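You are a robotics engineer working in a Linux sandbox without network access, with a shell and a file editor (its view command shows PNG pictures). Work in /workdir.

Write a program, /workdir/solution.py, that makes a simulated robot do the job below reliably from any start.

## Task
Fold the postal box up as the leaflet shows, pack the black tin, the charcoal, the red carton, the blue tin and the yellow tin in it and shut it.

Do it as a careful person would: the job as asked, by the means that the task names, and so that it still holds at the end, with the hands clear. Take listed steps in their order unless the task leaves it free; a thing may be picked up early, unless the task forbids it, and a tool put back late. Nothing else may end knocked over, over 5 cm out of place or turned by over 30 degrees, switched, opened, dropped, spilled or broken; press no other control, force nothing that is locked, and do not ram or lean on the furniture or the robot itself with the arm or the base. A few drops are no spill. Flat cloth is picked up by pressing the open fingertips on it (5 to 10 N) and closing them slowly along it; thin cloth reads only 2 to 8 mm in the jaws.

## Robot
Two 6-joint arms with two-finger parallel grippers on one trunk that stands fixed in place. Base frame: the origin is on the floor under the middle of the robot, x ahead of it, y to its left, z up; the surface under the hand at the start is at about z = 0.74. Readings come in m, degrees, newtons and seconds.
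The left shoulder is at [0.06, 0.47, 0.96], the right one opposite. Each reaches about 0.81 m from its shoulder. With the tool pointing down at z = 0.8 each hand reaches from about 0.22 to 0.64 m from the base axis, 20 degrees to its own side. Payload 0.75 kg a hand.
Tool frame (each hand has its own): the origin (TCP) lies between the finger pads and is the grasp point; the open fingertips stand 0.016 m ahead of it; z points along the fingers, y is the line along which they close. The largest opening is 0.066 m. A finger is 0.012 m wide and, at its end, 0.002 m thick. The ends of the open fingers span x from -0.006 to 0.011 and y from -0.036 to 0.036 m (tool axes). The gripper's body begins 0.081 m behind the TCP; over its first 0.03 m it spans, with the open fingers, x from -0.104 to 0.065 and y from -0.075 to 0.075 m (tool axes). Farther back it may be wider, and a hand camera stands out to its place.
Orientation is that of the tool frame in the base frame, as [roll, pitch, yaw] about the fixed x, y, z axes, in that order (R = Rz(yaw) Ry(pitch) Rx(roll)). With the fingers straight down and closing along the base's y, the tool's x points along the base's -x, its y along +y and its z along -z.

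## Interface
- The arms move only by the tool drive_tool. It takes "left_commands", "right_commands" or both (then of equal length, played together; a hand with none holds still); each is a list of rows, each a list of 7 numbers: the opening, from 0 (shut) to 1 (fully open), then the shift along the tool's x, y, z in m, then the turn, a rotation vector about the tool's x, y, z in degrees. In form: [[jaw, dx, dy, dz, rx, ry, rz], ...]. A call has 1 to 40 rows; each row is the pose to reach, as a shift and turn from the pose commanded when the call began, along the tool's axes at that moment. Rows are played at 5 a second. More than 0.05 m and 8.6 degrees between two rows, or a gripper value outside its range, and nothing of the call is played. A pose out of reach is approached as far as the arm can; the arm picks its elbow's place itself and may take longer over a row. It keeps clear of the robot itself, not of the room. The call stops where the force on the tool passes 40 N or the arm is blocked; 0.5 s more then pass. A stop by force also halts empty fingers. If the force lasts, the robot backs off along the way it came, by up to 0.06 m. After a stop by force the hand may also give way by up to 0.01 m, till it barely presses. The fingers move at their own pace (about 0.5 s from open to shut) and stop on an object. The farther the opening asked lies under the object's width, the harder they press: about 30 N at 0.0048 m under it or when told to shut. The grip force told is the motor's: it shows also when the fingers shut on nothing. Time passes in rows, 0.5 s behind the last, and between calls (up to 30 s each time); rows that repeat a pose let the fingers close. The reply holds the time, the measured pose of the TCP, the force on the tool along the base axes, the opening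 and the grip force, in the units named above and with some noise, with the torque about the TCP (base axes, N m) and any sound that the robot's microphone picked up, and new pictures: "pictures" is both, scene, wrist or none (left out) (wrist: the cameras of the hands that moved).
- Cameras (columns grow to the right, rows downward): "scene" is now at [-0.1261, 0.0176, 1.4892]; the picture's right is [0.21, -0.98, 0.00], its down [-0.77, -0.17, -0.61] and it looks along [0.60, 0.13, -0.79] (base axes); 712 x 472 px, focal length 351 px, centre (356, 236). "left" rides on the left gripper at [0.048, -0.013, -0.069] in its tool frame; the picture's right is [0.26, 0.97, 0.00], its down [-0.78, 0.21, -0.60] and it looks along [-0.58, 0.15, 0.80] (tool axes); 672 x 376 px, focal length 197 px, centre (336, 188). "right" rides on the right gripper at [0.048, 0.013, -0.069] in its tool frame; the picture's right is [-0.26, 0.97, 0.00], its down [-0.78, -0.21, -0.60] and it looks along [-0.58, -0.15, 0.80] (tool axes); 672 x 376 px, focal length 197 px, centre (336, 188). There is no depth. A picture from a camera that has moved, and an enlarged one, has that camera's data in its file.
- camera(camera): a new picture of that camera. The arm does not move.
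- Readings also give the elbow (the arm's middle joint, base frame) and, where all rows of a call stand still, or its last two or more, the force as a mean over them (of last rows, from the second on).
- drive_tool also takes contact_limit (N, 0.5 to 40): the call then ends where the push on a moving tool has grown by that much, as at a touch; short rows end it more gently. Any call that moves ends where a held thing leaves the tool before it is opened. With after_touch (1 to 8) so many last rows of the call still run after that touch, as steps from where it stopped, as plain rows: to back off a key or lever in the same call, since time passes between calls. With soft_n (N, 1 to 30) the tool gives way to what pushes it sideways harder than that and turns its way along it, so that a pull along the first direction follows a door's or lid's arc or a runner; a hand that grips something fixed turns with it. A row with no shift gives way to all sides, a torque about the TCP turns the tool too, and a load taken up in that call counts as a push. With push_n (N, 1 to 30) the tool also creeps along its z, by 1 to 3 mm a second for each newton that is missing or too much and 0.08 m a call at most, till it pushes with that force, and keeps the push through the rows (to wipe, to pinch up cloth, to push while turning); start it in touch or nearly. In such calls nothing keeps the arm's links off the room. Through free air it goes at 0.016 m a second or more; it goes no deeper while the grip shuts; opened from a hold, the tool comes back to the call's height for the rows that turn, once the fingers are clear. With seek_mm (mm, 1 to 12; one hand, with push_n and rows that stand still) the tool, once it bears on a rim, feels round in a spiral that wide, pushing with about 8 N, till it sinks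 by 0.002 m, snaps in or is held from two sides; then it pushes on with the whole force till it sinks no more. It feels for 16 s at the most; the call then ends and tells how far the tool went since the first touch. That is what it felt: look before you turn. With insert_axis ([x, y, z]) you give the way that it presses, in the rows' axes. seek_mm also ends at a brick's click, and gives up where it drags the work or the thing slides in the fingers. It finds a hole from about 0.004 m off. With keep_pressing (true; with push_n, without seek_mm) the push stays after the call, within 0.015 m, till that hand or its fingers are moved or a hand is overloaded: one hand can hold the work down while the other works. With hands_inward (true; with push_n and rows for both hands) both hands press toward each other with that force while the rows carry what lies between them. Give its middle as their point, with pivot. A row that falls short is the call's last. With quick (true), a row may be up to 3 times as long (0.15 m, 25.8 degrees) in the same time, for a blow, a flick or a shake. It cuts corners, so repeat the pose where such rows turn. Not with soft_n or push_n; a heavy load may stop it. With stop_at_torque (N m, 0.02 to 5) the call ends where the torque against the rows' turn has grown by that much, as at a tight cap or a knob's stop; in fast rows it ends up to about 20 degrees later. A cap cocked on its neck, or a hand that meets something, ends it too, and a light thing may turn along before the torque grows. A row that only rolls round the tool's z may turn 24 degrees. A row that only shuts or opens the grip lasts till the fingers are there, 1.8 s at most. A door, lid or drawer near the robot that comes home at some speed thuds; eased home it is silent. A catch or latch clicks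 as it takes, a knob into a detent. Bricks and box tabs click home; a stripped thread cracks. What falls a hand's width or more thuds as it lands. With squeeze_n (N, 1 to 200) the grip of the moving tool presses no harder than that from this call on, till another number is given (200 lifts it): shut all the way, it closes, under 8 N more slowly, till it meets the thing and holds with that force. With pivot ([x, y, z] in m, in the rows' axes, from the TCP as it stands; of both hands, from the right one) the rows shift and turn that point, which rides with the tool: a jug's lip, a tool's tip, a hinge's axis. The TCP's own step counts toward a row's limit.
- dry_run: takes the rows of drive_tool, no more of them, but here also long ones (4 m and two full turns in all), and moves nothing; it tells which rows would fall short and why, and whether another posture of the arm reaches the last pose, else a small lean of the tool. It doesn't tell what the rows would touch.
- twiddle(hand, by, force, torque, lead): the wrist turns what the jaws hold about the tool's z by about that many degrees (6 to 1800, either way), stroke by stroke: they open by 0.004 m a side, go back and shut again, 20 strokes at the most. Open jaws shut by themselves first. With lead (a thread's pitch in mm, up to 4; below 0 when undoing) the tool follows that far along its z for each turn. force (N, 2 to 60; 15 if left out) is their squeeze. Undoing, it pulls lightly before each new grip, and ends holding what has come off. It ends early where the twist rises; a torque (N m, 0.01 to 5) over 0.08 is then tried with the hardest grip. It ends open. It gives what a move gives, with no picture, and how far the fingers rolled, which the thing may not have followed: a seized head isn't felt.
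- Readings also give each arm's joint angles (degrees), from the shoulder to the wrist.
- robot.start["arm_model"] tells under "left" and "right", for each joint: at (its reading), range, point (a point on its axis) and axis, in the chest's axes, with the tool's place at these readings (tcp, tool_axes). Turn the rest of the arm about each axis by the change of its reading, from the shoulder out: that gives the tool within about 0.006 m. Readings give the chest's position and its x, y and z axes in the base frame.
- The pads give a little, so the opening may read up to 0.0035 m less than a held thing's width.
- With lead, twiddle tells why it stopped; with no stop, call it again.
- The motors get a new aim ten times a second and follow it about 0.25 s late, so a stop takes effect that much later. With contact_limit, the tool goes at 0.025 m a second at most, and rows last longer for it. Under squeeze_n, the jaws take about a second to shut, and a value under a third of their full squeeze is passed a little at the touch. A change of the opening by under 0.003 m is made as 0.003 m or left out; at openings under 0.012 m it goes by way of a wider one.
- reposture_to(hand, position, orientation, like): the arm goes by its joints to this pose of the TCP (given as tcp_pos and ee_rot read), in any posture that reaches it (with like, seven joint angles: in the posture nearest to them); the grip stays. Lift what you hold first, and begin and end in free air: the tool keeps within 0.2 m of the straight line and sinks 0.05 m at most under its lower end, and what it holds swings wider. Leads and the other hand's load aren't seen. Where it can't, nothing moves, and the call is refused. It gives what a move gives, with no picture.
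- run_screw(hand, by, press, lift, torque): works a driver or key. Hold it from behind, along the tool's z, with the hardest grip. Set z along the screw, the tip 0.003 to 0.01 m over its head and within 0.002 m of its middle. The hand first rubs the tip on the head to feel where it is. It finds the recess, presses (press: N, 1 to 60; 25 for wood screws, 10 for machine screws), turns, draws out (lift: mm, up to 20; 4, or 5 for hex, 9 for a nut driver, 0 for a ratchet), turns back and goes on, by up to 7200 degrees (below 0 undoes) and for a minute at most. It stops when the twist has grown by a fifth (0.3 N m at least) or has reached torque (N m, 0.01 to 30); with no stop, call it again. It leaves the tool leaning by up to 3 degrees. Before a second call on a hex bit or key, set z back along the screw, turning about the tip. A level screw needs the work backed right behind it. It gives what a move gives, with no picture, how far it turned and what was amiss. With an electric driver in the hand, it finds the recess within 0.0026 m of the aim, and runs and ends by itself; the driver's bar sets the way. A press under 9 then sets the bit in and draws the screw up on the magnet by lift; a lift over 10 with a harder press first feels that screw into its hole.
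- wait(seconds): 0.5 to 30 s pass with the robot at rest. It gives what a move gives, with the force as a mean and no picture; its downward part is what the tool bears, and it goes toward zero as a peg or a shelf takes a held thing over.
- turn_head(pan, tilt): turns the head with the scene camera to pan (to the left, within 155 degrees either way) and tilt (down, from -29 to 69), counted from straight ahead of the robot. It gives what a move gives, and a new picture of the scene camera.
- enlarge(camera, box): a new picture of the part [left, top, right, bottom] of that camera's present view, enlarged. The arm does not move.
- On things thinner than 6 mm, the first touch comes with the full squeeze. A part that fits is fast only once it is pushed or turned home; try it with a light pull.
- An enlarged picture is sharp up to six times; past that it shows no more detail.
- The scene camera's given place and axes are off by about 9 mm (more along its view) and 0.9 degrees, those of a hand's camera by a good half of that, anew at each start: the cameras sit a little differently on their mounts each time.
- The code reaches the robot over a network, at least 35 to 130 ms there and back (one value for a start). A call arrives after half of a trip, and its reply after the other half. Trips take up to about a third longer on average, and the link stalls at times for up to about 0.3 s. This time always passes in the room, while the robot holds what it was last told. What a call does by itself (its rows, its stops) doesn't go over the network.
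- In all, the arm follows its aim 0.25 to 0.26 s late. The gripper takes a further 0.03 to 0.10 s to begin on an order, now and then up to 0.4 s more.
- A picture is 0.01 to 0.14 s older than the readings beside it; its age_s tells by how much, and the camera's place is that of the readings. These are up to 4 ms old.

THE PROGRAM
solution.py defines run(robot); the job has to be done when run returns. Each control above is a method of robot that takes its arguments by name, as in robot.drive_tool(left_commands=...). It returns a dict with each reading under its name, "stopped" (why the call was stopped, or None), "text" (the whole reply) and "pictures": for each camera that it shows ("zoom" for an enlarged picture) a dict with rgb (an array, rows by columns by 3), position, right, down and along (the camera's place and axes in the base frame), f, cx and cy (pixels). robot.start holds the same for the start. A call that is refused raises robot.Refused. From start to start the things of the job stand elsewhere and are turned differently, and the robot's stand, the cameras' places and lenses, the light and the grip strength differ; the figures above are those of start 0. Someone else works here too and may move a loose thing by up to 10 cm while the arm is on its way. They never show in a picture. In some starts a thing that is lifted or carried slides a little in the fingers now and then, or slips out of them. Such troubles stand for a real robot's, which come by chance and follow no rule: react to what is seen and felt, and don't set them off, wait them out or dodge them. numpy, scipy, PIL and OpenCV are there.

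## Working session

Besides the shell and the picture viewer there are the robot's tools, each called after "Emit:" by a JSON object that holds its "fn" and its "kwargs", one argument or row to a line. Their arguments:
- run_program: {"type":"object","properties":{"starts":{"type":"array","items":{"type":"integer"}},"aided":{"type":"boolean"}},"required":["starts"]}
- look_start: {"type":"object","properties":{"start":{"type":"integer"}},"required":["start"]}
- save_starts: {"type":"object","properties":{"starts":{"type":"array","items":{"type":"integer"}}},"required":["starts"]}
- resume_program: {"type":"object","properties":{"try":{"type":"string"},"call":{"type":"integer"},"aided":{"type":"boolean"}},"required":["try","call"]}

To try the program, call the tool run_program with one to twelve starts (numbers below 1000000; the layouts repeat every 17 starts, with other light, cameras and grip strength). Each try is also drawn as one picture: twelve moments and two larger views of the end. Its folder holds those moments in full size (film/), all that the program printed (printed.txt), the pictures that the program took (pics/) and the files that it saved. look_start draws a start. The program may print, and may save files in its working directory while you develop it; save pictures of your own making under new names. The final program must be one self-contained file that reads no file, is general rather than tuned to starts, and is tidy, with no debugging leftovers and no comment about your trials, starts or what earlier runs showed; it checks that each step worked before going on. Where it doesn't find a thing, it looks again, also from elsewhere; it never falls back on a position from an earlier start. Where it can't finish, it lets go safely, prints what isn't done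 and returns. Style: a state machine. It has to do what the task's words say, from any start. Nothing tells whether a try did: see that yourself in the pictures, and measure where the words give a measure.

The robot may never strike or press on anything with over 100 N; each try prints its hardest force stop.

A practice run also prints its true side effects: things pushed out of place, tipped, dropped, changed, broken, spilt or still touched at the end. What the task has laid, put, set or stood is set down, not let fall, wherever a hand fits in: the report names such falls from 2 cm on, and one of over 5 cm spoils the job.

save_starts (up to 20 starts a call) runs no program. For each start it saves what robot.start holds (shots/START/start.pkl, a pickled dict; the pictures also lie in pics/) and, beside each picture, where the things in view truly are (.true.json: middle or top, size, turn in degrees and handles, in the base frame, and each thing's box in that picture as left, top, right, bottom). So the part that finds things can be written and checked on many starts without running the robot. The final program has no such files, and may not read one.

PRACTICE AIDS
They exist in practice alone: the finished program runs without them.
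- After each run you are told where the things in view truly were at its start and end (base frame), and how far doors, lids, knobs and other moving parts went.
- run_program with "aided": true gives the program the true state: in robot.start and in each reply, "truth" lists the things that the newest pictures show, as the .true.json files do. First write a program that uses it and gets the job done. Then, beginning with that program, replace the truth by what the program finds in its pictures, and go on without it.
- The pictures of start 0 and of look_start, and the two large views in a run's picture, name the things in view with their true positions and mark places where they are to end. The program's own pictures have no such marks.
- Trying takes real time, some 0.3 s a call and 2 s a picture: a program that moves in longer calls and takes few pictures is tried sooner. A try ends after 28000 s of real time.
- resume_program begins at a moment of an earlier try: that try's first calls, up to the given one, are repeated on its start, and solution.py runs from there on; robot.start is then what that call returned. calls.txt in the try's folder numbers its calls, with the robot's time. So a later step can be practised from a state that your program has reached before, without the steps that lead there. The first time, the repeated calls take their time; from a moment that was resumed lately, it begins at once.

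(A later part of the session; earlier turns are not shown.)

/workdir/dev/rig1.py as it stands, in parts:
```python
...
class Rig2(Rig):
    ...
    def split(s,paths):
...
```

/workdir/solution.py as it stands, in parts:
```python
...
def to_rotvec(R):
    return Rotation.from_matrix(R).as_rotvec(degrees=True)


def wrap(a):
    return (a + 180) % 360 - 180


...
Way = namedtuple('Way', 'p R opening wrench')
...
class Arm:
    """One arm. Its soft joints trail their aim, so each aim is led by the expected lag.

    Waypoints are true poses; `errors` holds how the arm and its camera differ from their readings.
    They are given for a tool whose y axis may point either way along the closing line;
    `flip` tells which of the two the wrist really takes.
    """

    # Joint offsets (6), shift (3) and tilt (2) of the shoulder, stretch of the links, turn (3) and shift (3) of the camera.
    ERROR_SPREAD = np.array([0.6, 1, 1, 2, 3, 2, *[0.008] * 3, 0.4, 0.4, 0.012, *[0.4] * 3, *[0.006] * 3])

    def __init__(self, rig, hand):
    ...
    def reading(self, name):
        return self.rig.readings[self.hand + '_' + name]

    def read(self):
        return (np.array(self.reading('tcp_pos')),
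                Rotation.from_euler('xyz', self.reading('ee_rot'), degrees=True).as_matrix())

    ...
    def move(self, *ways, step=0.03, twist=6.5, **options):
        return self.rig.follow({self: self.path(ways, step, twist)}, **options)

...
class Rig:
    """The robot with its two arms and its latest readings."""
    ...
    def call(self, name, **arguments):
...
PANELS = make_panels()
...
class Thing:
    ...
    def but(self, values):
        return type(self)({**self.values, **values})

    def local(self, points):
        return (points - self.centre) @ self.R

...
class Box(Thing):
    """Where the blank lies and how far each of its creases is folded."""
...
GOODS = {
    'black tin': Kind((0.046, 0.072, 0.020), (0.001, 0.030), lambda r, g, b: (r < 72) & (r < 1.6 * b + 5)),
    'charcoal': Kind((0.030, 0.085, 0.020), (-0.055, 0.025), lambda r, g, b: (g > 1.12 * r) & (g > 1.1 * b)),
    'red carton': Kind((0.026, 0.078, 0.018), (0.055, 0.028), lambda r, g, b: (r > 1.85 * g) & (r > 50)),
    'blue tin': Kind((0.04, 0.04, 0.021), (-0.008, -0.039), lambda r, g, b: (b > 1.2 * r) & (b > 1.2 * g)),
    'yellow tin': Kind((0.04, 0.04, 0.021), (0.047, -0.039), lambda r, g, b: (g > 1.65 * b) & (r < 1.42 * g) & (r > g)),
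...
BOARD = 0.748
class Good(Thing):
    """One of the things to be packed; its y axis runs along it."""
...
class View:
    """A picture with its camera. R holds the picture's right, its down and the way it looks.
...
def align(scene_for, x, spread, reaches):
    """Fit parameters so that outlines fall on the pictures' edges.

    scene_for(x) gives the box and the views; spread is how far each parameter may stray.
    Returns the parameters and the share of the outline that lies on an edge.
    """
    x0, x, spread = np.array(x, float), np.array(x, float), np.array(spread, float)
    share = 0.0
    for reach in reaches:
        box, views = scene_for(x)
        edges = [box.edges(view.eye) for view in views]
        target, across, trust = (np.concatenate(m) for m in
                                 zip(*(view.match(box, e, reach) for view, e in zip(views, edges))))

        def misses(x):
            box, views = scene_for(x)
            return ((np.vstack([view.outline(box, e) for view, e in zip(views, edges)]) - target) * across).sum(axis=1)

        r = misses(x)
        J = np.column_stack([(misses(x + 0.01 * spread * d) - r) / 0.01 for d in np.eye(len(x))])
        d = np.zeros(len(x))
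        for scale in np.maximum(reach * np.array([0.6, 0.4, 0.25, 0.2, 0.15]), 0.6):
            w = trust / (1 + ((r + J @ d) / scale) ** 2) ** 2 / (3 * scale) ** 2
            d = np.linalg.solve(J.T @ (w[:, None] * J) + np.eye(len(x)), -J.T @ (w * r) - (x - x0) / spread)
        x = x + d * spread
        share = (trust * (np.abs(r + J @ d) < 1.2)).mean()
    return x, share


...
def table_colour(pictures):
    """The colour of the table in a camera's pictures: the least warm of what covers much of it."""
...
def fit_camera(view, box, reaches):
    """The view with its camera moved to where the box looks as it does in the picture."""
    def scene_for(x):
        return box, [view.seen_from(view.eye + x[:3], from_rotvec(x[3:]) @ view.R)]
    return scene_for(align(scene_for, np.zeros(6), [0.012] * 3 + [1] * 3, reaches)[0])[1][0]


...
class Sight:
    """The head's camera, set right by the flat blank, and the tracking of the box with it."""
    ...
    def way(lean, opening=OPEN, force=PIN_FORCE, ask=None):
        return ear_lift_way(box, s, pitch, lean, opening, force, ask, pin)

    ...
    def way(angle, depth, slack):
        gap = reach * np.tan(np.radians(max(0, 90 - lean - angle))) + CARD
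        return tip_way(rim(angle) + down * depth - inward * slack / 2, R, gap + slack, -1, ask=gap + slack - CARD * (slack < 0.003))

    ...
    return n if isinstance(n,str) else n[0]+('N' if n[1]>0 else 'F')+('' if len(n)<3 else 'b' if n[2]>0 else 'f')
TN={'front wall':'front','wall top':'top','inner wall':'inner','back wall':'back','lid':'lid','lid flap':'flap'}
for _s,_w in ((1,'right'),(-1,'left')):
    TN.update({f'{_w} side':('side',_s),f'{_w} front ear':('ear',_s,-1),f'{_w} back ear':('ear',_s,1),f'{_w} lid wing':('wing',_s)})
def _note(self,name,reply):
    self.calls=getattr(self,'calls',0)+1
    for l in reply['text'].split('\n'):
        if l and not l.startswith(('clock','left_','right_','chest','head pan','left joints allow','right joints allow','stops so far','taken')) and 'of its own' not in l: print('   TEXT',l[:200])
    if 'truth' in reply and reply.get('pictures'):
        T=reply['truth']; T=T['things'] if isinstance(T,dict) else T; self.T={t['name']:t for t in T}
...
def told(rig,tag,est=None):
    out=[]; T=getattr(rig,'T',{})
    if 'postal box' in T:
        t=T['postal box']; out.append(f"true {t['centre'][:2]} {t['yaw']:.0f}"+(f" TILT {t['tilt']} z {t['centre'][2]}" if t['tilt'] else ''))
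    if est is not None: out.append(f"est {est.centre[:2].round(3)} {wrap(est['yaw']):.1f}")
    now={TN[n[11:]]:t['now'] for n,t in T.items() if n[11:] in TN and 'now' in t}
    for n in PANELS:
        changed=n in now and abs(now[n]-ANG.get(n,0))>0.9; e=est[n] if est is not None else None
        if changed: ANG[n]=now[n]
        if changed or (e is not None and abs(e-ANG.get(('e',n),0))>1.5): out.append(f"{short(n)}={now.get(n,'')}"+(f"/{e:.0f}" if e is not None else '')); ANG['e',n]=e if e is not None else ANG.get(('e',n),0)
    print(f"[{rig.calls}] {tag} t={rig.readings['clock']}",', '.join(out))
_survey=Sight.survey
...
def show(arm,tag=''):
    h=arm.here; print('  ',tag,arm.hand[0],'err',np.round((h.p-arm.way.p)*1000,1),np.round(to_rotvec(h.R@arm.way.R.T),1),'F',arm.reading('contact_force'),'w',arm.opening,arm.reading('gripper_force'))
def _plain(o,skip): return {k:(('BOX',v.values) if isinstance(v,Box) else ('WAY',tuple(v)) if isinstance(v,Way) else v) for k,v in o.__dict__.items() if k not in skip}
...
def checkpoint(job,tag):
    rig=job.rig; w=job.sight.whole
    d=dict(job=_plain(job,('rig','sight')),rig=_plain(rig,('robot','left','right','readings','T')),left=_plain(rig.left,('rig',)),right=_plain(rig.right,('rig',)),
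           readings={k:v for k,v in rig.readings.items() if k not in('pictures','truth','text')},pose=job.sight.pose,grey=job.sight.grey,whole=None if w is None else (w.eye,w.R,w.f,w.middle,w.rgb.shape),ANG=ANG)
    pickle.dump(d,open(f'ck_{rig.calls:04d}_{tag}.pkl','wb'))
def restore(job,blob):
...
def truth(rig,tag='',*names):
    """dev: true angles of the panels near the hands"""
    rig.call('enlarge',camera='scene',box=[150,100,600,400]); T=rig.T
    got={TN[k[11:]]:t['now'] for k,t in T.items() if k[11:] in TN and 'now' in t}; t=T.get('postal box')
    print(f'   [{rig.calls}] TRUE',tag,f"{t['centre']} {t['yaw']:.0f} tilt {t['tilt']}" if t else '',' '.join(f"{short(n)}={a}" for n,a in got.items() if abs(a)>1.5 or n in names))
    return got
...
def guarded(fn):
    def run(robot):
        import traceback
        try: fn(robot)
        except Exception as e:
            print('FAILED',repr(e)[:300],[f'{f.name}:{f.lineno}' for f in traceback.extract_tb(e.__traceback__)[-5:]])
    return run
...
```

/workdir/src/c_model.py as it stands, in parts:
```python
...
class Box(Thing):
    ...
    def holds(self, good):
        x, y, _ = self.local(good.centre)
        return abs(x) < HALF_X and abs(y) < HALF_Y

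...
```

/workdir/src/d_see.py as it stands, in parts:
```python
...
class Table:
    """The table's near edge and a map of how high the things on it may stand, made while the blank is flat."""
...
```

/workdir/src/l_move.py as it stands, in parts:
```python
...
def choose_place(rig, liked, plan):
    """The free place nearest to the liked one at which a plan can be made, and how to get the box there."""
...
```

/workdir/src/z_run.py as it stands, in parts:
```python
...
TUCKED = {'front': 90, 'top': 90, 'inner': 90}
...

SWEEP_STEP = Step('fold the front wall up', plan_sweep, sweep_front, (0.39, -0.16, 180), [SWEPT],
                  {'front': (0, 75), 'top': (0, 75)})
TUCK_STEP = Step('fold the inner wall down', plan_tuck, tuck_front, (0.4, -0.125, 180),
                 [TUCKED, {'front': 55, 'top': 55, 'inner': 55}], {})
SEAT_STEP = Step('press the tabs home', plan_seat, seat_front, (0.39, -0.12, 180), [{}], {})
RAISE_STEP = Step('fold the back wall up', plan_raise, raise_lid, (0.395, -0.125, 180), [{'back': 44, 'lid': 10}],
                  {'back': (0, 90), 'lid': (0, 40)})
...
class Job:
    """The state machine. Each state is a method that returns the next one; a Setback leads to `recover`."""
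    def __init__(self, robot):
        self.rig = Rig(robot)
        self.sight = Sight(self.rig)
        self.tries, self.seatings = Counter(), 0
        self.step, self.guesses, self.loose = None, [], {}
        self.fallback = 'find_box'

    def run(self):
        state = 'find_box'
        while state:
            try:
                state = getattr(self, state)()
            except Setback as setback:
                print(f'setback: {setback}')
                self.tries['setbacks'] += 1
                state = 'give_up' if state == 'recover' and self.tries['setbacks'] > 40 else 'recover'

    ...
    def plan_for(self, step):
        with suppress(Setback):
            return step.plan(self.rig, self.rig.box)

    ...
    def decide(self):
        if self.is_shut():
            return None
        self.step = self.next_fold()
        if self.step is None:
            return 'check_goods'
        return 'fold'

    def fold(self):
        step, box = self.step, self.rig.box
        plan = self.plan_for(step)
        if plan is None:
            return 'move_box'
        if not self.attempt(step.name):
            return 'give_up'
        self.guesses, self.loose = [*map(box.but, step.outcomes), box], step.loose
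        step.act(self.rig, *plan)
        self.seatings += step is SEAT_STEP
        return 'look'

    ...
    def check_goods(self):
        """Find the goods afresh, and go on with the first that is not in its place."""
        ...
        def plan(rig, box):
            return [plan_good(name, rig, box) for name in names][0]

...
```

```bash
cd /workdir && cat > dev/mk.py <<'EOF'
#!/usr/bin/env python3
"""mk.py final | mk.py main.py [try checkpoint-substring [index]]: build solution.py"""
import sys,glob,base64,zlib,py_compile,re
src=''.join(open(f).read() for f in sorted(glob.glob('/workdir/src/*.py')))
if sys.argv[1]=='final':
    out=''.join(l for l in src.splitlines(True) if not l.lstrip().startswith('show(') and '# dev' not in l)
else:
    blob=''
    if len(sys.argv)>2:
        f=sorted(glob.glob(f'/workdir/runs/{sys.argv[2]}*/ck_*{sys.argv[3]}*.pkl'))[int(sys.argv[4]) if len(sys.argv)>4 else -1]
        blob=base64.b64encode(zlib.compress(open(f,'rb').read())).decode(); print('resume',f.split('/')[-2],'call',int(f.split('ck_')[1][:4]),f.split('/')[-1])
    out=src+'\n'+open('/workdir/dev/dbg.py').read()+f'RESUME={blob!r}\n'+open('/workdir/'+sys.argv[1]).read()
open('/workdir/solution.py','w').write(out)
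py_compile.compile('/workdir/solution.py',doraise=True)
EOF
cat > dev/dbg.py <<'EOF'
import pickle,base64,zlib,time,builtins
np.set_printoptions(precision=4, suppress=True, linewidth=200)
ANG={}; VERBOSE=set(); CUR=['']
_log=[]
def log(*a):
    with open('log.txt','a') as f: builtins.print(*a,file=f)
def print(*a): log(*a)
def say(*a): log(*a); builtins.print(*a)
def short(n):
    return n if isinstance(n,str) else n[0]+('N' if n[1]>0 else 'F')+('' if len(n)<3 else 'b' if n[2]>0 else 'f')
TN={'front wall':'front','wall top':'top','inner wall':'inner','back wall':'back','lid':'lid','lid flap':'flap'}
for _s,_w in ((1,'right'),(-1,'left')):
    TN.update({f'{_w} side':('side',_s),f'{_w} front ear':('ear',_s,-1),f'{_w} back ear':('ear',_s,1),f'{_w} lid wing':('wing',_s)})
def _note(self,name,reply):
    self.calls=getattr(self,'calls',0)+1
    for l in reply['text'].split('\n'):
        if l and not l.startswith(('clock','left_','right_','chest','head pan','left joints allow','right joints allow','stops so far','taken')) and 'of its own' not in l: log(f'   [{self.calls}] TEXT',l[:200])
    if 'truth' in reply and reply.get('pictures'):
        T=reply['truth']; T=T['things'] if isinstance(T,dict) else T; self.T={t['name']:t for t in T}
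Rig.note=_note
def told(rig,tag,est=None):
    out=[]; T=getattr(rig,'T',{})
    if 'postal box' in T:
        t=T['postal box']; out.append(f"true {t['centre'][:2]} {t['yaw']:.0f}"+(f" TILT {t['tilt']} z {t['centre'][2]}" if t['tilt'] else ''))
    if est is not None: out.append(f"est {est.centre[:2].round(3)} {wrap(est['yaw']):.1f}")
    now={TN[n[11:]]:t['now'] for n,t in T.items() if n[11:] in TN and 'now' in t}
    for n in PANELS:
        changed=n in now and abs(now[n]-ANG.get(n,0))>0.9; e=est[n] if est is not None else None
        if changed: ANG[n]=now[n]
        if changed or (e is not None and abs(e-ANG.get(('e',n),0))>1.5): out.append(f"{short(n)}={now.get(n,'')}"+(f"/{e:.0f}" if e is not None else '')); ANG['e',n]=e if e is not None else ANG.get(('e',n),0)
    log(f"[{rig.calls}] {tag} t={rig.readings['clock']}",', '.join(out))
_survey=Sight.survey
def survey(self,*a):
    b=_survey(self,*a); told(self.rig,'  survey',b); return b
Sight.survey=survey
_find_good=Sight.find_good
def find_good(self,good):
    g=_find_good(self,good); rig=self.rig; t=getattr(rig,'T',{}).get(g.name)
    log(f"   {g.name} {'in box '+str((rig.box.local(g.centre)*1000).round()) if rig.box.holds(g) else g.centre.round(3)} yaw {wrap(g['yaw']-rig.box['yaw']*rig.box.holds(g)):.0f}",
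        '' if t is None else f"err {((g.centre-t['centre'])*1000).round(1)} {(g['yaw']-t['yaw']+45)%90-45:.0f} tilt {t['tilt']}")
    return g
Sight.find_good=find_good
def plain(v):
    if isinstance(v,(Box,Good)): return ('@'+type(v).__name__,v.values)
    if isinstance(v,Way): return ('@Way',tuple(v))
    if isinstance(v,Table): return ('@Table',v.__dict__)
    if isinstance(v,Step): return None
    if isinstance(v,Counter): return ('@Counter',dict(v))
    if type(v) is dict: return {k:plain(x) for k,x in v.items()}
    if type(v) is list: return [plain(x) for x in v]
    return v
def rich(v):
    if type(v) is tuple and len(v)==2 and isinstance(v[0],str) and v[0][0]=='@':
        if v[0]=='@Table': t=Table.__new__(Table); t.__dict__.update(v[1]); return t
        return Way(*v[1]) if v[0]=='@Way' else {'@Box':Box,'@Good':Good,'@Counter':Counter}[v[0]](v[1])
    if type(v) is dict: return {k:rich(x) for k,x in v.items()}
    if type(v) is list: return [rich(x) for x in v]
    return v
def _plain(o,skip): return {k:plain(v) for k,v in o.__dict__.items() if k not in skip}
def checkpoint(job,tag):
    rig=job.rig; w=job.sight.whole
    d=dict(job=_plain(job,('rig','sight')),rig=_plain(rig,('robot','left','right','readings','T','trail')),left=_plain(rig.left,('rig',)),right=_plain(rig.right,('rig',)),
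           readings={k:v for k,v in rig.readings.items() if k not in('pictures','truth','text')},pose=job.sight.pose,grey=job.sight.grey,whole=None if w is None else (w.eye,w.R,w.f,w.middle,w.rgb.shape),ANG=ANG)
    pickle.dump(d,open(f'ck_{rig.calls:04d}_{tag}.pkl','wb'))
def restore(job,d):
    rig=job.rig
    for o,k in ((job,'job'),(rig,'rig'),(rig.left,'left'),(rig.right,'right')): o.__dict__.update(rich(d[k]))
    rig.readings=d['readings']; job.sight.pose=d['pose']; job.sight.grey=d['grey']; ANG.update(d['ANG'])
    w=job.sight.whole=View.__new__(View); w.eye,w.R,w.f,w.middle,shape=d['whole']; w.rgb=np.zeros(shape,np.float32)
class _Start:
    def __init__(s,robot,d): s.r=robot; s.start=d['readings']
    def __getattr__(s,k): return getattr(s.r,k)
def begin(robot):
    if not RESUME: return Job(robot)
    d=pickle.loads(zlib.decompress(base64.b64decode(RESUME))); job=Job(_Start(robot,d)); restore(job,d); return job
def truth(rig,tag='',*names):
    rig.call('enlarge',camera='scene',box=[150,100,600,400]); T=getattr(rig,'T',{})
    got={TN[k[11:]]:t['now'] for k,t in T.items() if k[11:] in TN and 'now' in t}; t=T.get('postal box')
    log(f'   [{rig.calls}] TRUE',tag,f"{t['centre']} {t['yaw']:.0f} tilt {t['tilt']}" if t else '',' '.join(f"{short(n)}={a}" for n,a in got.items() if abs(a)>1.5 or n in names))
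    return got
def show(arm,tag='',T=True):
    h=arm.here; log('    ',tag,arm.hand[0],'err',np.round((h.p-arm.way.p)*1000,1),np.round(to_rotvec(h.R@arm.way.R.T),1),'F',arm.reading('contact_force'),'w',arm.opening,arm.reading('gripper_force'))
    if T and any(v in CUR[0] for v in VERBOSE): truth(arm.rig)
class Halt(Exception): pass
def watched(job,stop=None,most=99):
    """log each state, checkpoint before each decision; stop before the step whose name holds `stop`"""
    job.bad=[]
    def wrapped(name):
        fn=getattr(Job,name)
        def state(self):
            step=self.step.name if self.step and name in ('fold','move_box','pack') else ''
            if step: CUR[0]=step if name!='move_box' else 'move'
            if stop and stop in step: raise Halt(step)
            if name=='decide': checkpoint(self,'decide')
            t0=time.process_time()
            if step or name in ('recover','give_up'): log(f'[{getattr(self.rig,"calls",0)}] == {name} {step}')
            try: return fn(self)
            except Setback as e:
                import traceback
                BAD.append(f'{name} {step}: {str(e)[:70]}'); log('   SETBACK',e,[f'{f.name}:{f.lineno}' for f in traceback.extract_tb(e.__traceback__)[-4:]])
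                if len(BAD)>most: raise Halt('too many setbacks')
                raise
            finally:
                if time.process_time()-t0>6: log(f'   cpu {time.process_time()-t0:.0f}s in {name}')
        return state
    for name in STATES: setattr(job,name,partial(wrapped(name),job))
    return job
BAD=[]; STATES='find_box measure_arms look decide fold move_box check_goods pack recover give_up'.split()
def drive(robot,stop=None,most=99,first=None):
    import traceback
    job=watched(begin(robot),stop,most); d=job.__dict__
    global _plain
    old=_plain
    _plain=lambda o,skip: old(o,(*skip,*STATES,'bad'))
    try: job.run(first or ('decide' if RESUME else 'find_box'))
    except Halt as e: say('halted',e)
    except Exception as e: say('FAILED',repr(e)[:300],[f'{f.name}:{f.lineno}' for f in traceback.extract_tb(e.__traceback__)[-6:]])
    say(f"calls {job.rig.calls} t={job.rig.readings['clock']:.0f} last: {job.step and job.step.name}; again:",{k:v for k,v in job.tries.items() if v>1 and k[0]!='look'})
    for b in BAD[:8]: builtins.print('  ',b)
    return job
EOF
python3 - <<'EOF'
import re
s=open('/workdir/src/z_run.py').read()
s=s.replace("""    def run(self):
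        state = 'find_box'
        while state:""","""    def run(self, state='find_box'):
        while state:""")
open('/workdir/src/z_run.py','w').write(s)
EOF
cat > dev/full.py <<'EOF'
def run(robot): drive(robot,most=6)
EOF
cat > dev/fake.py <<'EOF'
import glob,pickle,time,json,sys
from PIL import Image
for f in sorted(glob.glob('/workdir/src/*.py')): exec(compile(open(f).read(),f,'exec'))
_p=print
RESUME=''; exec(open('/workdir/dev/dbg.py').read()); print=_p
np.set_printoptions(precision=3, suppress=True, linewidth=200)
def load(run,tag='',i=-1):
    d=pickle.load(open(sorted(glob.glob(f'/workdir/runs/{run}*/ck_*{tag}*.pkl'))[i],'rb'))
    job=Job(_Start(None,d)); restore(job,d); return job
def loadpic(f):
    d=json.load(open(f[:-4]+'.json')); d['rgb']=np.array(Image.open(f).convert('RGB')); return d
def things(s,cam='scene'):
    T=json.load(open(f'/workdir/shots/{s}/pics/000_{cam}.true.json')); T=T['things'] if isinstance(T,dict) else T
    return {t['name']:t for t in T}
def fake_job(s):
    """a job at start s as after calibration, from the truth"""
    d=pickle.load(open(sorted(glob.glob('/workdir/runs/069_start25/ck_*cal*.pkl'))[-1],'rb'))
    job=Job(_Start(None,d)); rig=job.rig; T=things(s); t=T['postal box']
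    for a in (rig.left,rig.right): a.errors=np.zeros(18); a.errors[11]=-0.011
    rig.box=Box({'x':t['centre'][0],'y':t['centre'][1],'yaw':t['yaw']})
    p=loadpic(f'/workdir/shots/{s}/pics/000_scene.png'); w=fit_camera(View(p,table_colour(p)),rig.box,(15,10,6,4,3,2))
    for n in GOODS:
        for cam in ('scene','left','right'):
            if n in things(s,cam): t=things(s,cam)[n]; break
        rig.goods[n]=Good({'name':n,'x':t['centre'][0],'y':t['centre'][1],'z':BOARD,'yaw':t['yaw']+(90 if t['size'][0]>t['size'][1]+.005 else 0)})
    rig.table=Table(w,rig.box,rig.goods.values()); job.wide=w
    return job
UP={('side',1):84,('side',-1):84}; EARS={**UP,**{('ear',s,t):84 for s in (1,-1) for t in (1,-1)}}
TRAY={**EARS,**TUCKED}; OPENBOX={**TRAY,'back':44,'lid':10,('wing',1):91,('wing',-1):91,'flap':65}
def fmap(title,fn,vals={},yaws=(160,180,200),xs=np.arange(0.34,0.481,0.02),ys=(-0.06,-0.10,-0.14,-0.18,-0.22,-0.26,-0.30)):
    print(title,' x=',xs.round(2),yaws); t0=time.time()
    for y in ys:
        row=[]
        for yaw in yaws:
            r=''
            for x in xs:
                try: k=fn(Box({'x':x,'y':y,'yaw':yaw,**vals})); r+=k if isinstance(k,str) else '#'
                except Setback as e: r+='.' if 'reach' in str(e) else '-'
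            row.append(r)
        print('  y=%.2f'%y,'   '.join(row))
    print('  %.0f ms each'%((time.time()-t0)*1000/len(ys)/len(xs)/len(yaws)))
EOF
cat > dev/sim.py <<'EOF'
exec(open('/workdir/dev/fake.py').read())
def moved(rig,goal):
    for n,g in rig.goods.items():
        if rig.box.holds(g):
            x,y,z=goal(*rig.box.local(g.centre)); rig.goods[n]=g.but({'x':x,'y':y,'z':z,'yaw':g['yaw']+goal['yaw']-rig.box['yaw']})
    rig.box=goal
def sim(s):
    job=fake_job(s); rig=job.rig; job.sight.find_good=lambda g:g; out=[]; T0=time.time()
    for _ in range(60):
        t0=time.time(); st=job.decide()
        if st is None: out.append('DONE'); break
        if st=='check_goods': st=job.check_goods()
        step=job.step; plan=job.plan_for(step); nm=''.join(w[0] for w in step.name.split() if w!='the')
        if plan is None:
            try: goal,move,*how=choose_place(rig,step.place,step.plan)
            except Setback as e: out.append(f'STUCK at {step.name}: {e} ({time.time()-t0:.0f}s)'); break
            out.append(f"<{move.__name__[-4:]} {goal['x']:.3f} {goal['y']:.3f} {goal['yaw']:.0f} {time.time()-t0:.0f}s>"); moved(rig,goal); continue
        out.append(nm)
        if st=='pack': rig.goods[plan[0][0].name]=plan[1][0]
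        else: rig.box=rig.box.but(step.outcomes[0]); job.seatings+=step is SEAT_STEP
    print(s,f'edge {rig.table.edge:.3f} {time.time()-T0:.0f}s',' '.join(out),flush=True)
for s in sys.argv[1:]: sim(int(s))
EOF
python3 -c "
exec(open('dev/fake.py').read())
print(things(0)['red carton'], things(0)['charcoal'])"; timeout 500 python3 dev/sim.py 3
```

```text
{'name': 'red carton', 'centre': [0.378, 0.149, 0.757], 'size': [0.078, 0.026, 0.018], 'yaw': -93.0, 'tilt': 0, 'foot_top_z': [0.748, 0.766], 'box': [337, 246, 369, 264]} {'name': 'charcoal', 'centre': [0.443, 0.153, 0.758], 'size': [0.085, 0.03, 0.02], 'yaw': -87.0, 'tilt': 0, 'foot_top_z': [0.748, 0.768], 'box': [340, 227, 373, 243]}
3 edge 0.248 4s lbeons <_ear 0.430 -0.175 186 0s> bns rns fnsu <side 0.380 -0.187 168 0s> lbeofs bfs rfs ffsu finbe finfe fifbe <side 0.368 -0.187 180 0s> fiffe ffwu <side 0.393 -0.125 180 1s> fiwd pth fbwu finw fifw ffi pth <side 0.368 -0.037 186 1s> pbt pc prc pbt pyt <side 0.380 -0.137 186 0s> sl DONE
```

```bash
cd /workdir && (timeout 550 python3 dev/sim.py 0 1 2 4 5 6 7 8 > /tmp/s1.txt 2>&1 &  timeout 550 python3 dev/sim.py 9 10 11 12 13 14 15 16 > /tmp/s2.txt 2>&1; wait); cat /tmp/s1.txt /tmp/s2.txt
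```

```text
0 edge 0.240 4s lbeofs <_ear 0.380 -0.187 162 0s> bfs rfs ffsu <side 0.430 -0.175 186 0s> lbeons bns rns fnsu finbe finfe <side 0.368 -0.175 180 0s> fifbe fiffe ffwu <side 0.393 -0.125 180 1s> fiwd pth fbwu finw <side 0.380 -0.125 162 0s> fifw ffi pth <side 0.368 -0.037 186 1s> pbt pc prc pbt pyt <side 0.380 -0.125 180 0s> sl DONE
1 edge 0.240 5s lbeons <_ear 0.418 -0.137 186 1s> bns rns fnsu <side 0.380 -0.150 162 0s> lbeofs bfs rfs ffsu <side 0.368 -0.150 180 0s> finbe finfe fifbe <side 0.343 -0.150 180 0s> fiffe <side 0.393 -0.150 180 0s> ffwu <side 0.393 -0.125 180 1s> fiwd pth <side 0.393 -0.100 180 0s> fbwu finw fifw ffi pth pbt <side 0.368 -0.037 186 0s> pc prc pbt pyt <side 0.380 -0.100 180 0s> sl DONE
2 edge 0.248 8s lbeons <_ear 0.418 -0.125 180 4s> bns rns fnsu <side 0.380 -0.150 162 0s> lbeofs bfs rfs ffsu <side 0.368 -0.137 180 0s> finbe finfe fifbe <side 0.343 -0.150 180 0s> fiffe <side 0.393 -0.137 174 0s> ffwu <side 0.393 -0.125 180 1s> fiwd pth <side 0.393 -0.100 180 0s> fbwu finw fifw ffi pth <side 0.368 -0.037 186 1s> pbt pc prc pbt pyt <side 0.380 -0.100 180 0s> sl DONE
4 edge 0.248 5s lbeons bns rns fnsu <side 0.380 -0.187 168 0s> lbeofs bfs rfs ffsu <side 0.368 -0.187 192 1s> finbe STUCK at fold in the near front ear: there is no room for the next fold (3s)
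5 edge 0.240 9s lbeofs <_ear 0.368 -0.187 168 0s> bfs rfs ffsu <side 0.430 -0.187 186 0s> lbeons bns rns fnsu <side 0.368 -0.237 180 2s> finbe finfe fifbe fiffe ffwu <side 0.393 -0.125 180 1s> fiwd pth fbwu finw fifw ffi pth <side 0.368 -0.087 186 2s> pbt pc prc pbt pyt <side 0.380 -0.175 192 2s> sl DONE
6 edge 0.248 4s lbeons <_ear 0.443 -0.175 180 1s> bns rns fnsu <side 0.380 -0.187 162 0s> lbeofs bfs rfs ffsu <side 0.368 -0.175 180 0s> finbe finfe fifbe fiffe ffwu <side 0.393 -0.125 180 1s> fiwd pth fbwu finw fifw ffi pth <side 0.368 -0.037 186 1s> pbt pc prc pbt pyt <side 0.393 -0.125 186 0s> sl DONE
7 edge 0.248 4s lbeons bns rns fnsu <side 0.380 -0.187 168 0s> lbeofs bfs rfs ffsu finbe finfe fifbe <side 0.368 -0.200 180 0s> fiffe ffwu <side 0.393 -0.125 180 1s> fiwd pth fbwu finw fifw ffi pth <side 0.368 -0.050 186 1s> pbt pc prc pbt pyt <side 0.393 -0.137 186 0s> sl DONE
8 edge 0.300 43s lbeons <_ear 0.443 -0.212 186 0s> bns rns fnsu <side 0.405 -0.225 174 1s> lbeofs bfs rfs ffsu <side 0.405 -0.262 180 1s> finbe <side 0.418 -0.275 192 2s> finfe fifbe fiffe <side 0.405 -0.212 180 0s> ffwu STUCK at fold the inner wall down: there is no room for the next fold (38s)
9 edge 0.240 8s lbeofs bfs rfs ffsu <side 0.443 -0.225 180 0s> lbeons bns rns fnsu <side 0.368 -0.237 198 3s> finbe STUCK at fold in the near front ear: there is no room for the next fold (5s)
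10 edge 0.240 3s lbeons STUCK at bend the near side: there is no room for the next fold (3s)
11 edge 0.240 6s lbeofs bfs rfs ffsu <side 0.443 -0.187 186 0s> lbeons bns rns fnsu <side 0.368 -0.225 180 1s> finbe finfe fifbe fiffe ffwu <side 0.393 -0.125 180 1s> fiwd pth fbwu finw fifw ffi pth <side 0.368 -0.075 186 1s> pbt pc prc pbt pyt <side 0.380 -0.175 180 2s> sl DONE
12 edge 0.248 8s lbeons <_ear 0.393 -0.162 198 2s> bns rns fnsu <side 0.380 -0.162 162 0s> lbeofs bfs rfs ffsu <side 0.368 -0.162 192 1s> finbe <side 0.368 -0.162 168 1s> finfe fifbe <side 0.355 -0.162 180 0s> fiffe <side 0.393 -0.162 180 0s> ffwu <side 0.393 -0.125 180 1s> fiwd pth fbwu finw fifw ffi pth <side 0.368 -0.037 186 1s> pbt pc prc pbt pyt <side 0.380 -0.137 180 0s> sl DONE
13 edge 0.248 3s lbeons bns rns fnsu <side 0.380 -0.187 168 0s> lbeofs bfs rfs ffsu finbe finfe fifbe <side 0.368 -0.200 180 0s> fiffe ffwu <side 0.393 -0.125 180 1s> fiwd pth fbwu finw fifw ffi pth <side 0.368 -0.037 186 1s> pbt pc prc pbt pyt <side 0.380 -0.137 180 0s> sl DONE
14 edge 0.248 3s lbeons bns rns fnsu <side 0.380 -0.187 168 0s> lbeofs bfs rfs ffsu finbe finfe fifbe fiffe ffwu <side 0.393 -0.125 180 1s> fiwd pth fbwu finw fifw ffi pth <side 0.368 -0.037 186 1s> pbt pc prc pbt pyt <side 0.380 -0.125 186 1s> sl DONE
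15 edge 0.248 5s lbeons <_ear 0.418 -0.137 180 2s> bns rns fnsu <side 0.380 -0.187 162 0s> lbeofs bfs rfs ffsu <side 0.368 -0.187 180 0s> finbe finfe fifbe fiffe ffwu <side 0.393 -0.125 180 1s> fiwd pth fbwu finw fifw ffi pth <side 0.368 -0.037 186 1s> pbt pc prc pbt pyt <side 0.380 -0.125 180 0s> sl DONE
16 edge 0.244 3s lbeons bns rns fnsu <side 0.380 -0.187 168 0s> lbeofs bfs rfs ffsu finbe finfe fifbe fiffe ffwu <side 0.393 -0.125 180 1s> fiwd pth fbwu finw fifw ffi pth <side 0.368 -0.037 186 1s> pbt pc prc pbt pyt <side 0.380 -0.125 180 0s> sl DONE
```

```bash
cd /workdir && python3 dev/mk.py dev/full.py
```

```text
(no output)
```

Emit:
{"fn": "run_program", "kwargs": {
  "starts": [3,14],
  "aided": true
}}

```text
start 3: the program ran to its end; ended at 935 s after 495 calls; force stops 0; side effects: none; picture: runs/070_start3/film.png
truly, at the start (base frame, m): postal box middle [0.441, -0.193, 0.742], turned -150.0 degrees; black tin middle [0.546, 0.134, 0.758], turned -84.0 degrees; postal box inside top [0.442, -0.195, 0.743], turned -150.0 degrees; charcoal middle [0.471, 0.135, 0.758], turned -91.0 degrees; red carton middle [0.406, 0.135, 0.757], turned -98.0 degrees; blue tin middle [0.342, 0.172, 0.758], turned -91.0 degrees; yellow tin middle [0.311, 0.103, 0.758], turned -91.0 degrees; postal box right front ear middle [0.283, -0.162, 0.742], turned to -0.0 degrees (shut 90.0, open 0.0); postal box front wall middle [0.387, -0.102, 0.742], turned to -0.0 degrees (shut 90.0, open 0.0); postal box wall top middle [0.373, -0.079, 0.742], turned to 0.0 degrees (shut 90.0, open 0.0); postal box inner wall middle [0.36, -0.055, 0.742], turned to 0.0 degrees (shut 90.0, open 0.0); order board middle [0.426, 0.135, 0.744], turned -91.0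 degrees; postal box right side middle [0.337, -0.255, 0.742], turned to -0.0 degrees (shut 90.0, open 0.0); postal box left front ear middle [0.49, -0.04, 0.742], turned to -0.0 degrees (shut 90.0, open 0.0); top rail middle [0.35, 0.35, 0.746], turned -90.0 degrees; picture ledge middle [0.505, 0.272, 0.748], turned 0.0 degrees
truly, at the end (base frame, m): postal box middle [0.399, -0.12, 0.742], turned -180.0 degrees; black tin middle [0.546, 0.134, 0.758], turned -84.0 degrees; postal box inside top [0.399, -0.122, 0.743], turned -180.0 degrees; charcoal middle [0.471, 0.135, 0.758], turned -91.0 degrees; red carton middle [0.406, 0.135, 0.757], turned -98.0 degrees; blue tin middle [0.342, 0.172, 0.758], turned -91.0 degrees; yellow tin middle [0.311, 0.103, 0.758], turned -91.0 degrees; ledge peg middle [0.333, 0.49, 0.747], turned -90.0 degrees; wing nut middle [0.335, 0.542, 0.749], turned -90.0 degrees; top rail middle [0.35, 0.35, 0.746], turned -90.0 degrees; wing nut middle [0.335, 0.608, 0.749], turned -90.0 degrees; folded yellow painting shirt middle [0.46, -0.625, 0.771], turned -89.0 degrees; folded yellow painting shirt middle [0.47, -0.62, 0.75], turned -91.0 degrees; postal box lid flap middle [0.4, -0.422, 0.742], turned to 0.1 degrees (shut 90.0, open 0.0); easel foot middle [0.5, 0.42, 0.766], turned -90.0 degrees; ledge peg middle [0.333, 0.66, 0.747], turned -90.0 degrees
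truly, parts that move: postal box right front ear turns from 90 (shut) to 0 (open) degrees: -0 at the start, -15.8 to 140.2 on the way, 82.2 at the end; postal box front wall turns from 90 (shut) to 0 (open) degrees: -0 at the start, -1.6 to 90.9 on the way, 48.1 at the end; postal box wall top turns from 90 (shut) to 0 (open) degrees: 0 at the start, -8.5 to 74.3 on the way, 8.9 at the end; postal box inner wall turns from 90 (shut) to 0 (open) degrees: 0 at the start, 0 to 109.9 on the way, 38.1 at the end; postal box right side turns from 90 (shut) to 0 (open) degrees: -0 at the start, -1.2 to 141.9 on the way, 83.9 at the end; postal box left front ear turns from 90 (shut) to 0 (open) degrees: -0 at the start, -18.3 to 140.8 on the way, 82.5 at the end; postal box right lid wing turns from 90 (shut) to 0 (open) degrees: 0 at the start, 0 to 1.4 on the way, 1.3 at the end; postal box right back ear turns from 90 (shut) to 0 (open) degrees: 0 at the start, -18.1 to 142.8 on the way, 83.3 at the end
calls 495 t=934 last: fold the inner wall down; again: {'raise the far side': 3, 'setbacks': 5, 'fold the inner wall down': 6}
   fold raise the far side: the fingers missed the side
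   fold fold the inner wall down: the inner wall did not come down
   fold fold the inner wall down: the inner wall did not come down
   fold fold the inner wall down: the inner wall did not come down
   fold fold the inner wall down: the inner wall did not come down

start 14: the program ran to its end; ended at 841 s after 458 calls; force stops 0; side effects: none; picture: runs/070_start14/film.png
truly, at the start (base frame, m): postal box middle [0.42, -0.142, 0.741], turned -168.0 degrees; black tin middle [0.544, 0.13, 0.758], turned -85.0 degrees; postal box inside top [0.421, -0.144, 0.743], turned -168.0 degrees; charcoal middle [0.469, 0.133, 0.758], turned -92.0 degrees; red carton middle [0.404, 0.135, 0.757], turned -99.0 degrees; blue tin middle [0.34, 0.173, 0.758], turned -92.0 degrees; yellow tin middle [0.308, 0.104, 0.758], turned -92.0 degrees; picture ledge middle [0.505, 0.272, 0.748], turned 0.0 degrees; easel upright middle [0.505, 0.363, 0.749], turned -90.0 degrees; top rail middle [0.35, 0.35, 0.746], turned -90.0 degrees; easel foot middle [0.5, 0.42, 0.766], turned -90.0 degrees; postal box right front ear middle [0.28, -0.063, 0.741], turned to -0.0 degrees (shut 90.0, open 0.0); postal box front wall middle [0.398, -0.039, 0.741], turned to -0.0 degrees (shut 90.0, open 0.0); postal box wall top middle [0.392, -0.012, 0.741], turned to -0.0 degrees (shut 90.0, open 0.0); postal box right side middle [0.302, -0.168, 0.741], turned to 0.0 degrees (shut 90.0, open 0.0); order board middle [0.424, 0.134, 0.744], turned -92.0 degrees
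truly, at the end (base frame, m): postal box middle [0.394, -0.118, 0.742], turned 179.0 degrees; black tin middle [0.544, 0.13, 0.758], turned -85.0 degrees; postal box inside top [0.394, -0.12, 0.743], turned 179.0 degrees; charcoal middle [0.469, 0.133, 0.758], turned -92.0 degrees; red carton middle [0.404, 0.135, 0.757], turned -99.0 degrees; blue tin middle [0.34, 0.173, 0.758], turned -92.0 degrees; yellow tin middle [0.308, 0.104, 0.758], turned -92.0 degrees; ledge peg middle [0.333, 0.49, 0.747], turned -90.0 degrees; wing nut middle [0.335, 0.542, 0.749], turned -90.0 degrees; top rail middle [0.35, 0.35, 0.746], turned -90.0 degrees; wing nut middle [0.335, 0.608, 0.749], turned -90.0 degrees; folded yellow painting shirt middle [0.46, -0.625, 0.771], turned -89.0 degrees; folded yellow painting shirt middle [0.47, -0.62, 0.75], turned -91.0 degrees; postal box lid flap middle [0.388, -0.42, 0.742], turned to 0.2 degrees (shut 90.0, open 0.0); ledge peg middle [0.333, 0.66, 0.747], turned -90.0 degrees; easel foot middle [0.5, 0.42, 0.766], turned -90.0 degrees
truly, parts that move: postal box right front ear turns from 90 (shut) to 0 (open) degrees: -0 at the start, -12.8 to 140.9 on the way, 82.6 at the end; postal box front wall turns from 90 (shut) to 0 (open) degrees: -0 at the start, -1.7 to 90.2 on the way, 24.3 at the end; postal box wall top turns from 90 (shut) to 0 (open) degrees: -0 at the start, -6.8 to 96.4 on the way, 23.5 at the end; postal box right side turns from 90 (shut) to 0 (open) degrees: 0 at the start, -0.7 to 142.3 on the way, 84 at the end; postal box right lid wing turns from 90 (shut) to 0 (open) degrees: 0 at the start, 0 to 0.9 on the way, 0.8 at the end; postal box lid flap turns from 90 (shut) to 0 (open) degrees: 0 at the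 start, 0 to 0.2 on the way, 0.2 at the end; postal box left back ear turns from 90 (shut) to 0 (open) degrees: 0 at the start, -17.9 to 142.6 on the way, 82.8 at the end; postal box back wall turns from 90 (shut) to 0 (open) degrees: -0 at the start, -0.9 to 1 on the way, -0 at the end
halted too many setbacks
calls 458 t=840 last: fold the inner wall down; again: {('move', 'fold in the near front ear'): 2, 'fold the inner wall down': 3, 'setbacks': 6}
   fold fold the inner wall down: the inner wall did not come down
   fold fold the inner wall down: the inner wall did not come down
   look : lost sight of the box
   look : lost sight of the box
   look : lost sight of the box
   look : lost sight of the box
   look : lost sight of the box
```

```bash
cd /workdir; cut -c1-190 runs/070_start14/log.txt | awk '/inner wall down/{f=1} f||/==|survey|SETBACK|TEXT|agree|cpu/' | head -110
```

```text
[5]   survey t=5.4 true [0.42, -0.142] -168, est [ 0.425 -0.158] -168.4
agree [0.89 0.88 0.94 0.95 0.95 0.91 0.97 0.88 0.93 0.96 0.97 0.95 0.96 0.89]
[53]   survey t=48.0 true [0.42, -0.142] -168, est [ 0.426 -0.15 ] -168.1
agree [0.93 0.91 0.93 0.95 0.96 0.96 0.95 0.97 0.93 0.93 0.91 0.97]
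[93]   survey t=84.0 true [0.42, -0.142] -168, est [ 0.426 -0.15 ] -168.1
[95] == fold lift the back ear of the near side
[108]   survey t=112.3 true [0.418, -0.138] -167, est [ 0.424 -0.146] -166.9, earNb=/35
[108] == fold bend the near side
[118]   survey t=134.3 true [0.42, -0.139] -167, est [ 0.426 -0.147] -167.5, sideN=/37, earNb=/30
[118] == fold raise the near side
[129]   survey t=163.4 true [0.421, -0.142] -167, est [ 0.427 -0.149] -167.9, sideN=/59, earNb=/31
[129] == fold fold the near side up
[140]   survey t=196.1 true [0.421, -0.142] -167, est [ 0.427 -0.149] -167.8, sideN=/84, earNb=/-3
[140] == fold lift the back ear of the far side
[140] == move_box lift the back ear of the far side
[149]   survey t=211.4 true [0.359, -0.18] 162, est [ 0.366 -0.187] 161.7
[149] == fold lift the back ear of the far side
[162]   survey t=237.1 true [0.359, -0.179] 163, est [ 0.365 -0.186] 162.6, sideN=/86, earFb=/34
[162] == fold bend the far side
[172]   survey t=259.0 true [0.358, -0.178] 163, est [ 0.365 -0.184] 162.4, sideF=/31
[172] == fold raise the far side
   [175] TEXT stopped in row 9 (right hand): the held thing left the tool; the commanded pose is now the measured one
[185]   survey t=289.1 true [0.358, -0.178] 163, est [ 0.365 -0.185] 162.4, sideF=/55
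[185] == fold fold the far side up
[196]   survey t=320.3 true [0.358, -0.179] 163, est [ 0.365 -0.186] 162.2, sideF=/86, earFb=/-4
[196] == fold fold in the near back ear
[196] == move_box fold in the near back ear
[205]   survey t=336.6 true [0.36, -0.169] -168, est [ 0.368 -0.176] -168.8, sideF=/84
[205] == fold fold in the near back ear
[224]   survey t=374.2 true [0.36, -0.17] -168, est [ 0.367 -0.177] -168.7, earNb=/84, sideF=/82
[224] == fold fold in the near front ear
[224] == move_box fold in the near front ear
[233]   survey t=389.7 true [0.371, -0.182] -180, est [ 0.377 -0.189] 180.0
[233] == fold fold in the near front ear
[233] == move_box fold in the near front ear
[242]   survey t=403.7 true [0.374, -0.181] -180, est [ 0.38  -0.188] 179.9
[242] == fold fold in the near front ear
[261]   survey t=441.8 true [0.372, -0.181] 180, est [ 0.377 -0.188] 179.2, earNf=/81, sideF=/80
[261] == fold fold in the far back ear
[280]   survey t=478.7 true [0.371, -0.181] 180, est [ 0.377 -0.188] 179.2, earFb=/86
[280] == fold fold in the far front ear
[299]   survey t=516.5 true [0.376, -0.181] -179, est [ 0.382 -0.188] -179.6, earNf=/83, earFf=/85
[299] == fold fold the front wall up
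[315]   survey t=554.4 true [0.375, -0.181] -179, est [ 0.381 -0.188] -179.9, front=/52, top=/49, sideN=/87
[315] == fold fold the inner wall down
[315] == move_box fold the inner wall down
[324]   survey t=569.9 true [0.397, -0.118] -180, est [ 0.403 -0.126] 179.5, sideF=/82
[324] == fold fold the inner wall down
     over l err [-3.2 -1.7  1.9] [-0.2 -0.3 -0.3] F [-3.1, 0.8, 14.6] w 0.0626 3.3
     half l err [-4.2  1.8 -6.3] [0.7 0.4 0.1] F [-7.9, 9.5, 3.0] w 0.0286 1.4
     down l err [-4.4 -5.4  2.2] [-0.9  0.  -0.1] F [6.7, -17.5, -2.5] w 0.0177 26.3
     squeezed l err [-4.7 -5.1  2.1] [-0.6  0.3  0.1] F [-5.9, 2.7, 2.4] w 0.0172 24.2
     squeezed l err [-2.9 -3.2  2.4] [-0.4  0.1 -0.3] F [4.5, -11.7, -5.4] w 0.0117 28.4
     squeezed l err [-1.7 -0.8 -0.4] [-0.1  0.4  0.2] F [-1.6, 0.7, 3.4] w 0.0116 27.4
     squeezed l err [-0.4 -0.8  0.8] [-0.3 -0.1  0.4] F [-3.8, 4.2, 2.4] w 0.0112 28.4
     squeezed l err [-0.3 -0.7  0.7] [-0.1 -0.1  0.2] F [5.5, -7.8, -5.6] w 0.01 27.7
     in l err [-2.8  1.5 -5.2] [ 0.8  0.1 -0.2] F [-6.8, 11.6, 0.1] w 0.0105 8.9
[352]   survey t=628.7 true [0.395, -0.117] 180, est [ 0.401 -0.125] 179.3, front=/54, top=/56, inner=/56
[352] == fold fold the inner wall down
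     over l err [ -3.7  13.2 -23.3] [3.1 1.  0. ] F [-6.6, 10.9, 3.1] w 0.0639 0.2
     half l err [ 1.7  9.  -8.2] [ 2.   0.3 -0.5] F [-7.8, 17.5, 5.7] w 0.0393 27.2
     down l err [-0.8  0.4 -2.2] [ 0.3  0.1 -0.3] F [5.6, -10.7, -7.7] w 0.0391 26.6
     squeezed l err [-1.1  1.1 -2.9] [ 0.2  0.3 -0.2] F [6.2, -12.1, -7.7] w 0.0391 26.6
     squeezed l err [0.6 1.3 0.2] [ 0.  -0.1  0.1] F [5.6, -7.3, -0.1] w 0.0389 27.9
     squeezed l err [-0.7  1.4 -0.4] [0.2 0.1 0. ] F [1.7, -4.2, -5.4] w 0.0384 28.6
     squeezed l err [ 0.8  2.6 -2.1] [0.6 0.1 0.1] F [-6.4, 12.5, 2.4] w 0.0388 27.8
     squeezed l err [-1.9  0.   0.4] [ 0.4 -0.  -0.1] F [-1.5, 1.8, -0.2] w 0.0384 27.5
     squeezed l err [-1.3  1.2 -0.4] [ 0.5  0.1 -0.2] F [-6.7, 11.4, 2.9] w 0.0386 28.5
     squeezed l err [ 0.3  1.3 -0.4] [ 0.  -0.2  0.1] F [0.5, -0.3, -5.1] w 0.0384 28.4
     squeezed l err [-0.5  0.2 -0.5] [ 0.3 -0.  -0.3] F [-6.0, 9.4, 6.1] w 0.0382 27.9
     squeezed l err [ 0.6  0.7 -0.1] [-0.1 -0.   0.3] F [6.6, -10.9, -0.3] w 0.0384 28.0
     squeezed l err [-0.3  0.6  0.9] [ 0.1  0.3 -0.2] F [-6.5, 11.6, 7.1] w 0.0384 28.0
   SETBACK the inner wall did not come down ['state:2394', 'fold:2241', 'tuck_front:1594', 'squeeze_wall:1575']
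setback: the inner wall did not come down
[381] == recover 
[413]   survey t=782.3 true [0.394, -0.117] 179, est [ 0.401 -0.125] 178.8
[413] == fold fold the inner wall down
     over l err [  4.9  23.8 -24.7] [4.3 1.  0.2] F [-9.6, 24.1, 8.1] w 0.0638 6.5
     half l err [ 21.2  27.9 -10.9] [3.6 0.  1.4] F [1.5, 20.7, 9.1] w 0.0313 10.9
     down l err [25.1 24.5 -3. ] [ 2.6 -0.7  1.4] F [13.9, 2.1, 0.4] w 0.0119 11.3
     squeezed l err [27.2 25.7 -2.4] [ 2.7 -1.   1.2] F [10.8, 11.6, 0.6] w 0.0044 27.7
   SETBACK the inner wall did not come down ['state:2394', 'fold:2241', 'tuck_front:1594', 'squeeze_wall:1575']
setback: the inner wall did not come down
[423] == recover 
   SETBACK lost sight of the box ['state:2394', 'look:2222', 'survey:2331', 'survey:1097']
setback: lost sight of the box
[438] == recover 
   SETBACK lost sight of the box ['state:2394', 'look:2222', 'survey:2331', 'survey:1097']
setback: lost sight of the box
[443] == recover 
   SETBACK lost sight of the box ['state:2394', 'look:2222', 'survey:2331', 'survey:1097']
setback: lost sight of the box
[448] == recover 
   SETBACK lost sight of the box ['state:2394', 'look:2222', 'survey:2331', 'survey:1097']
setback: lost sight of the box
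[453] == recover 
   SETBACK lost sight of the box ['state:2394', 'look:2222', 'survey:2331', 'survey:1097']
halted too many setbacks
calls 458 t=840 last: fold the inner wall down; again: {('move', 'fold in the near front ear'): 2, 'fold the inner wall down': 3, 'setbacks': 6}
```

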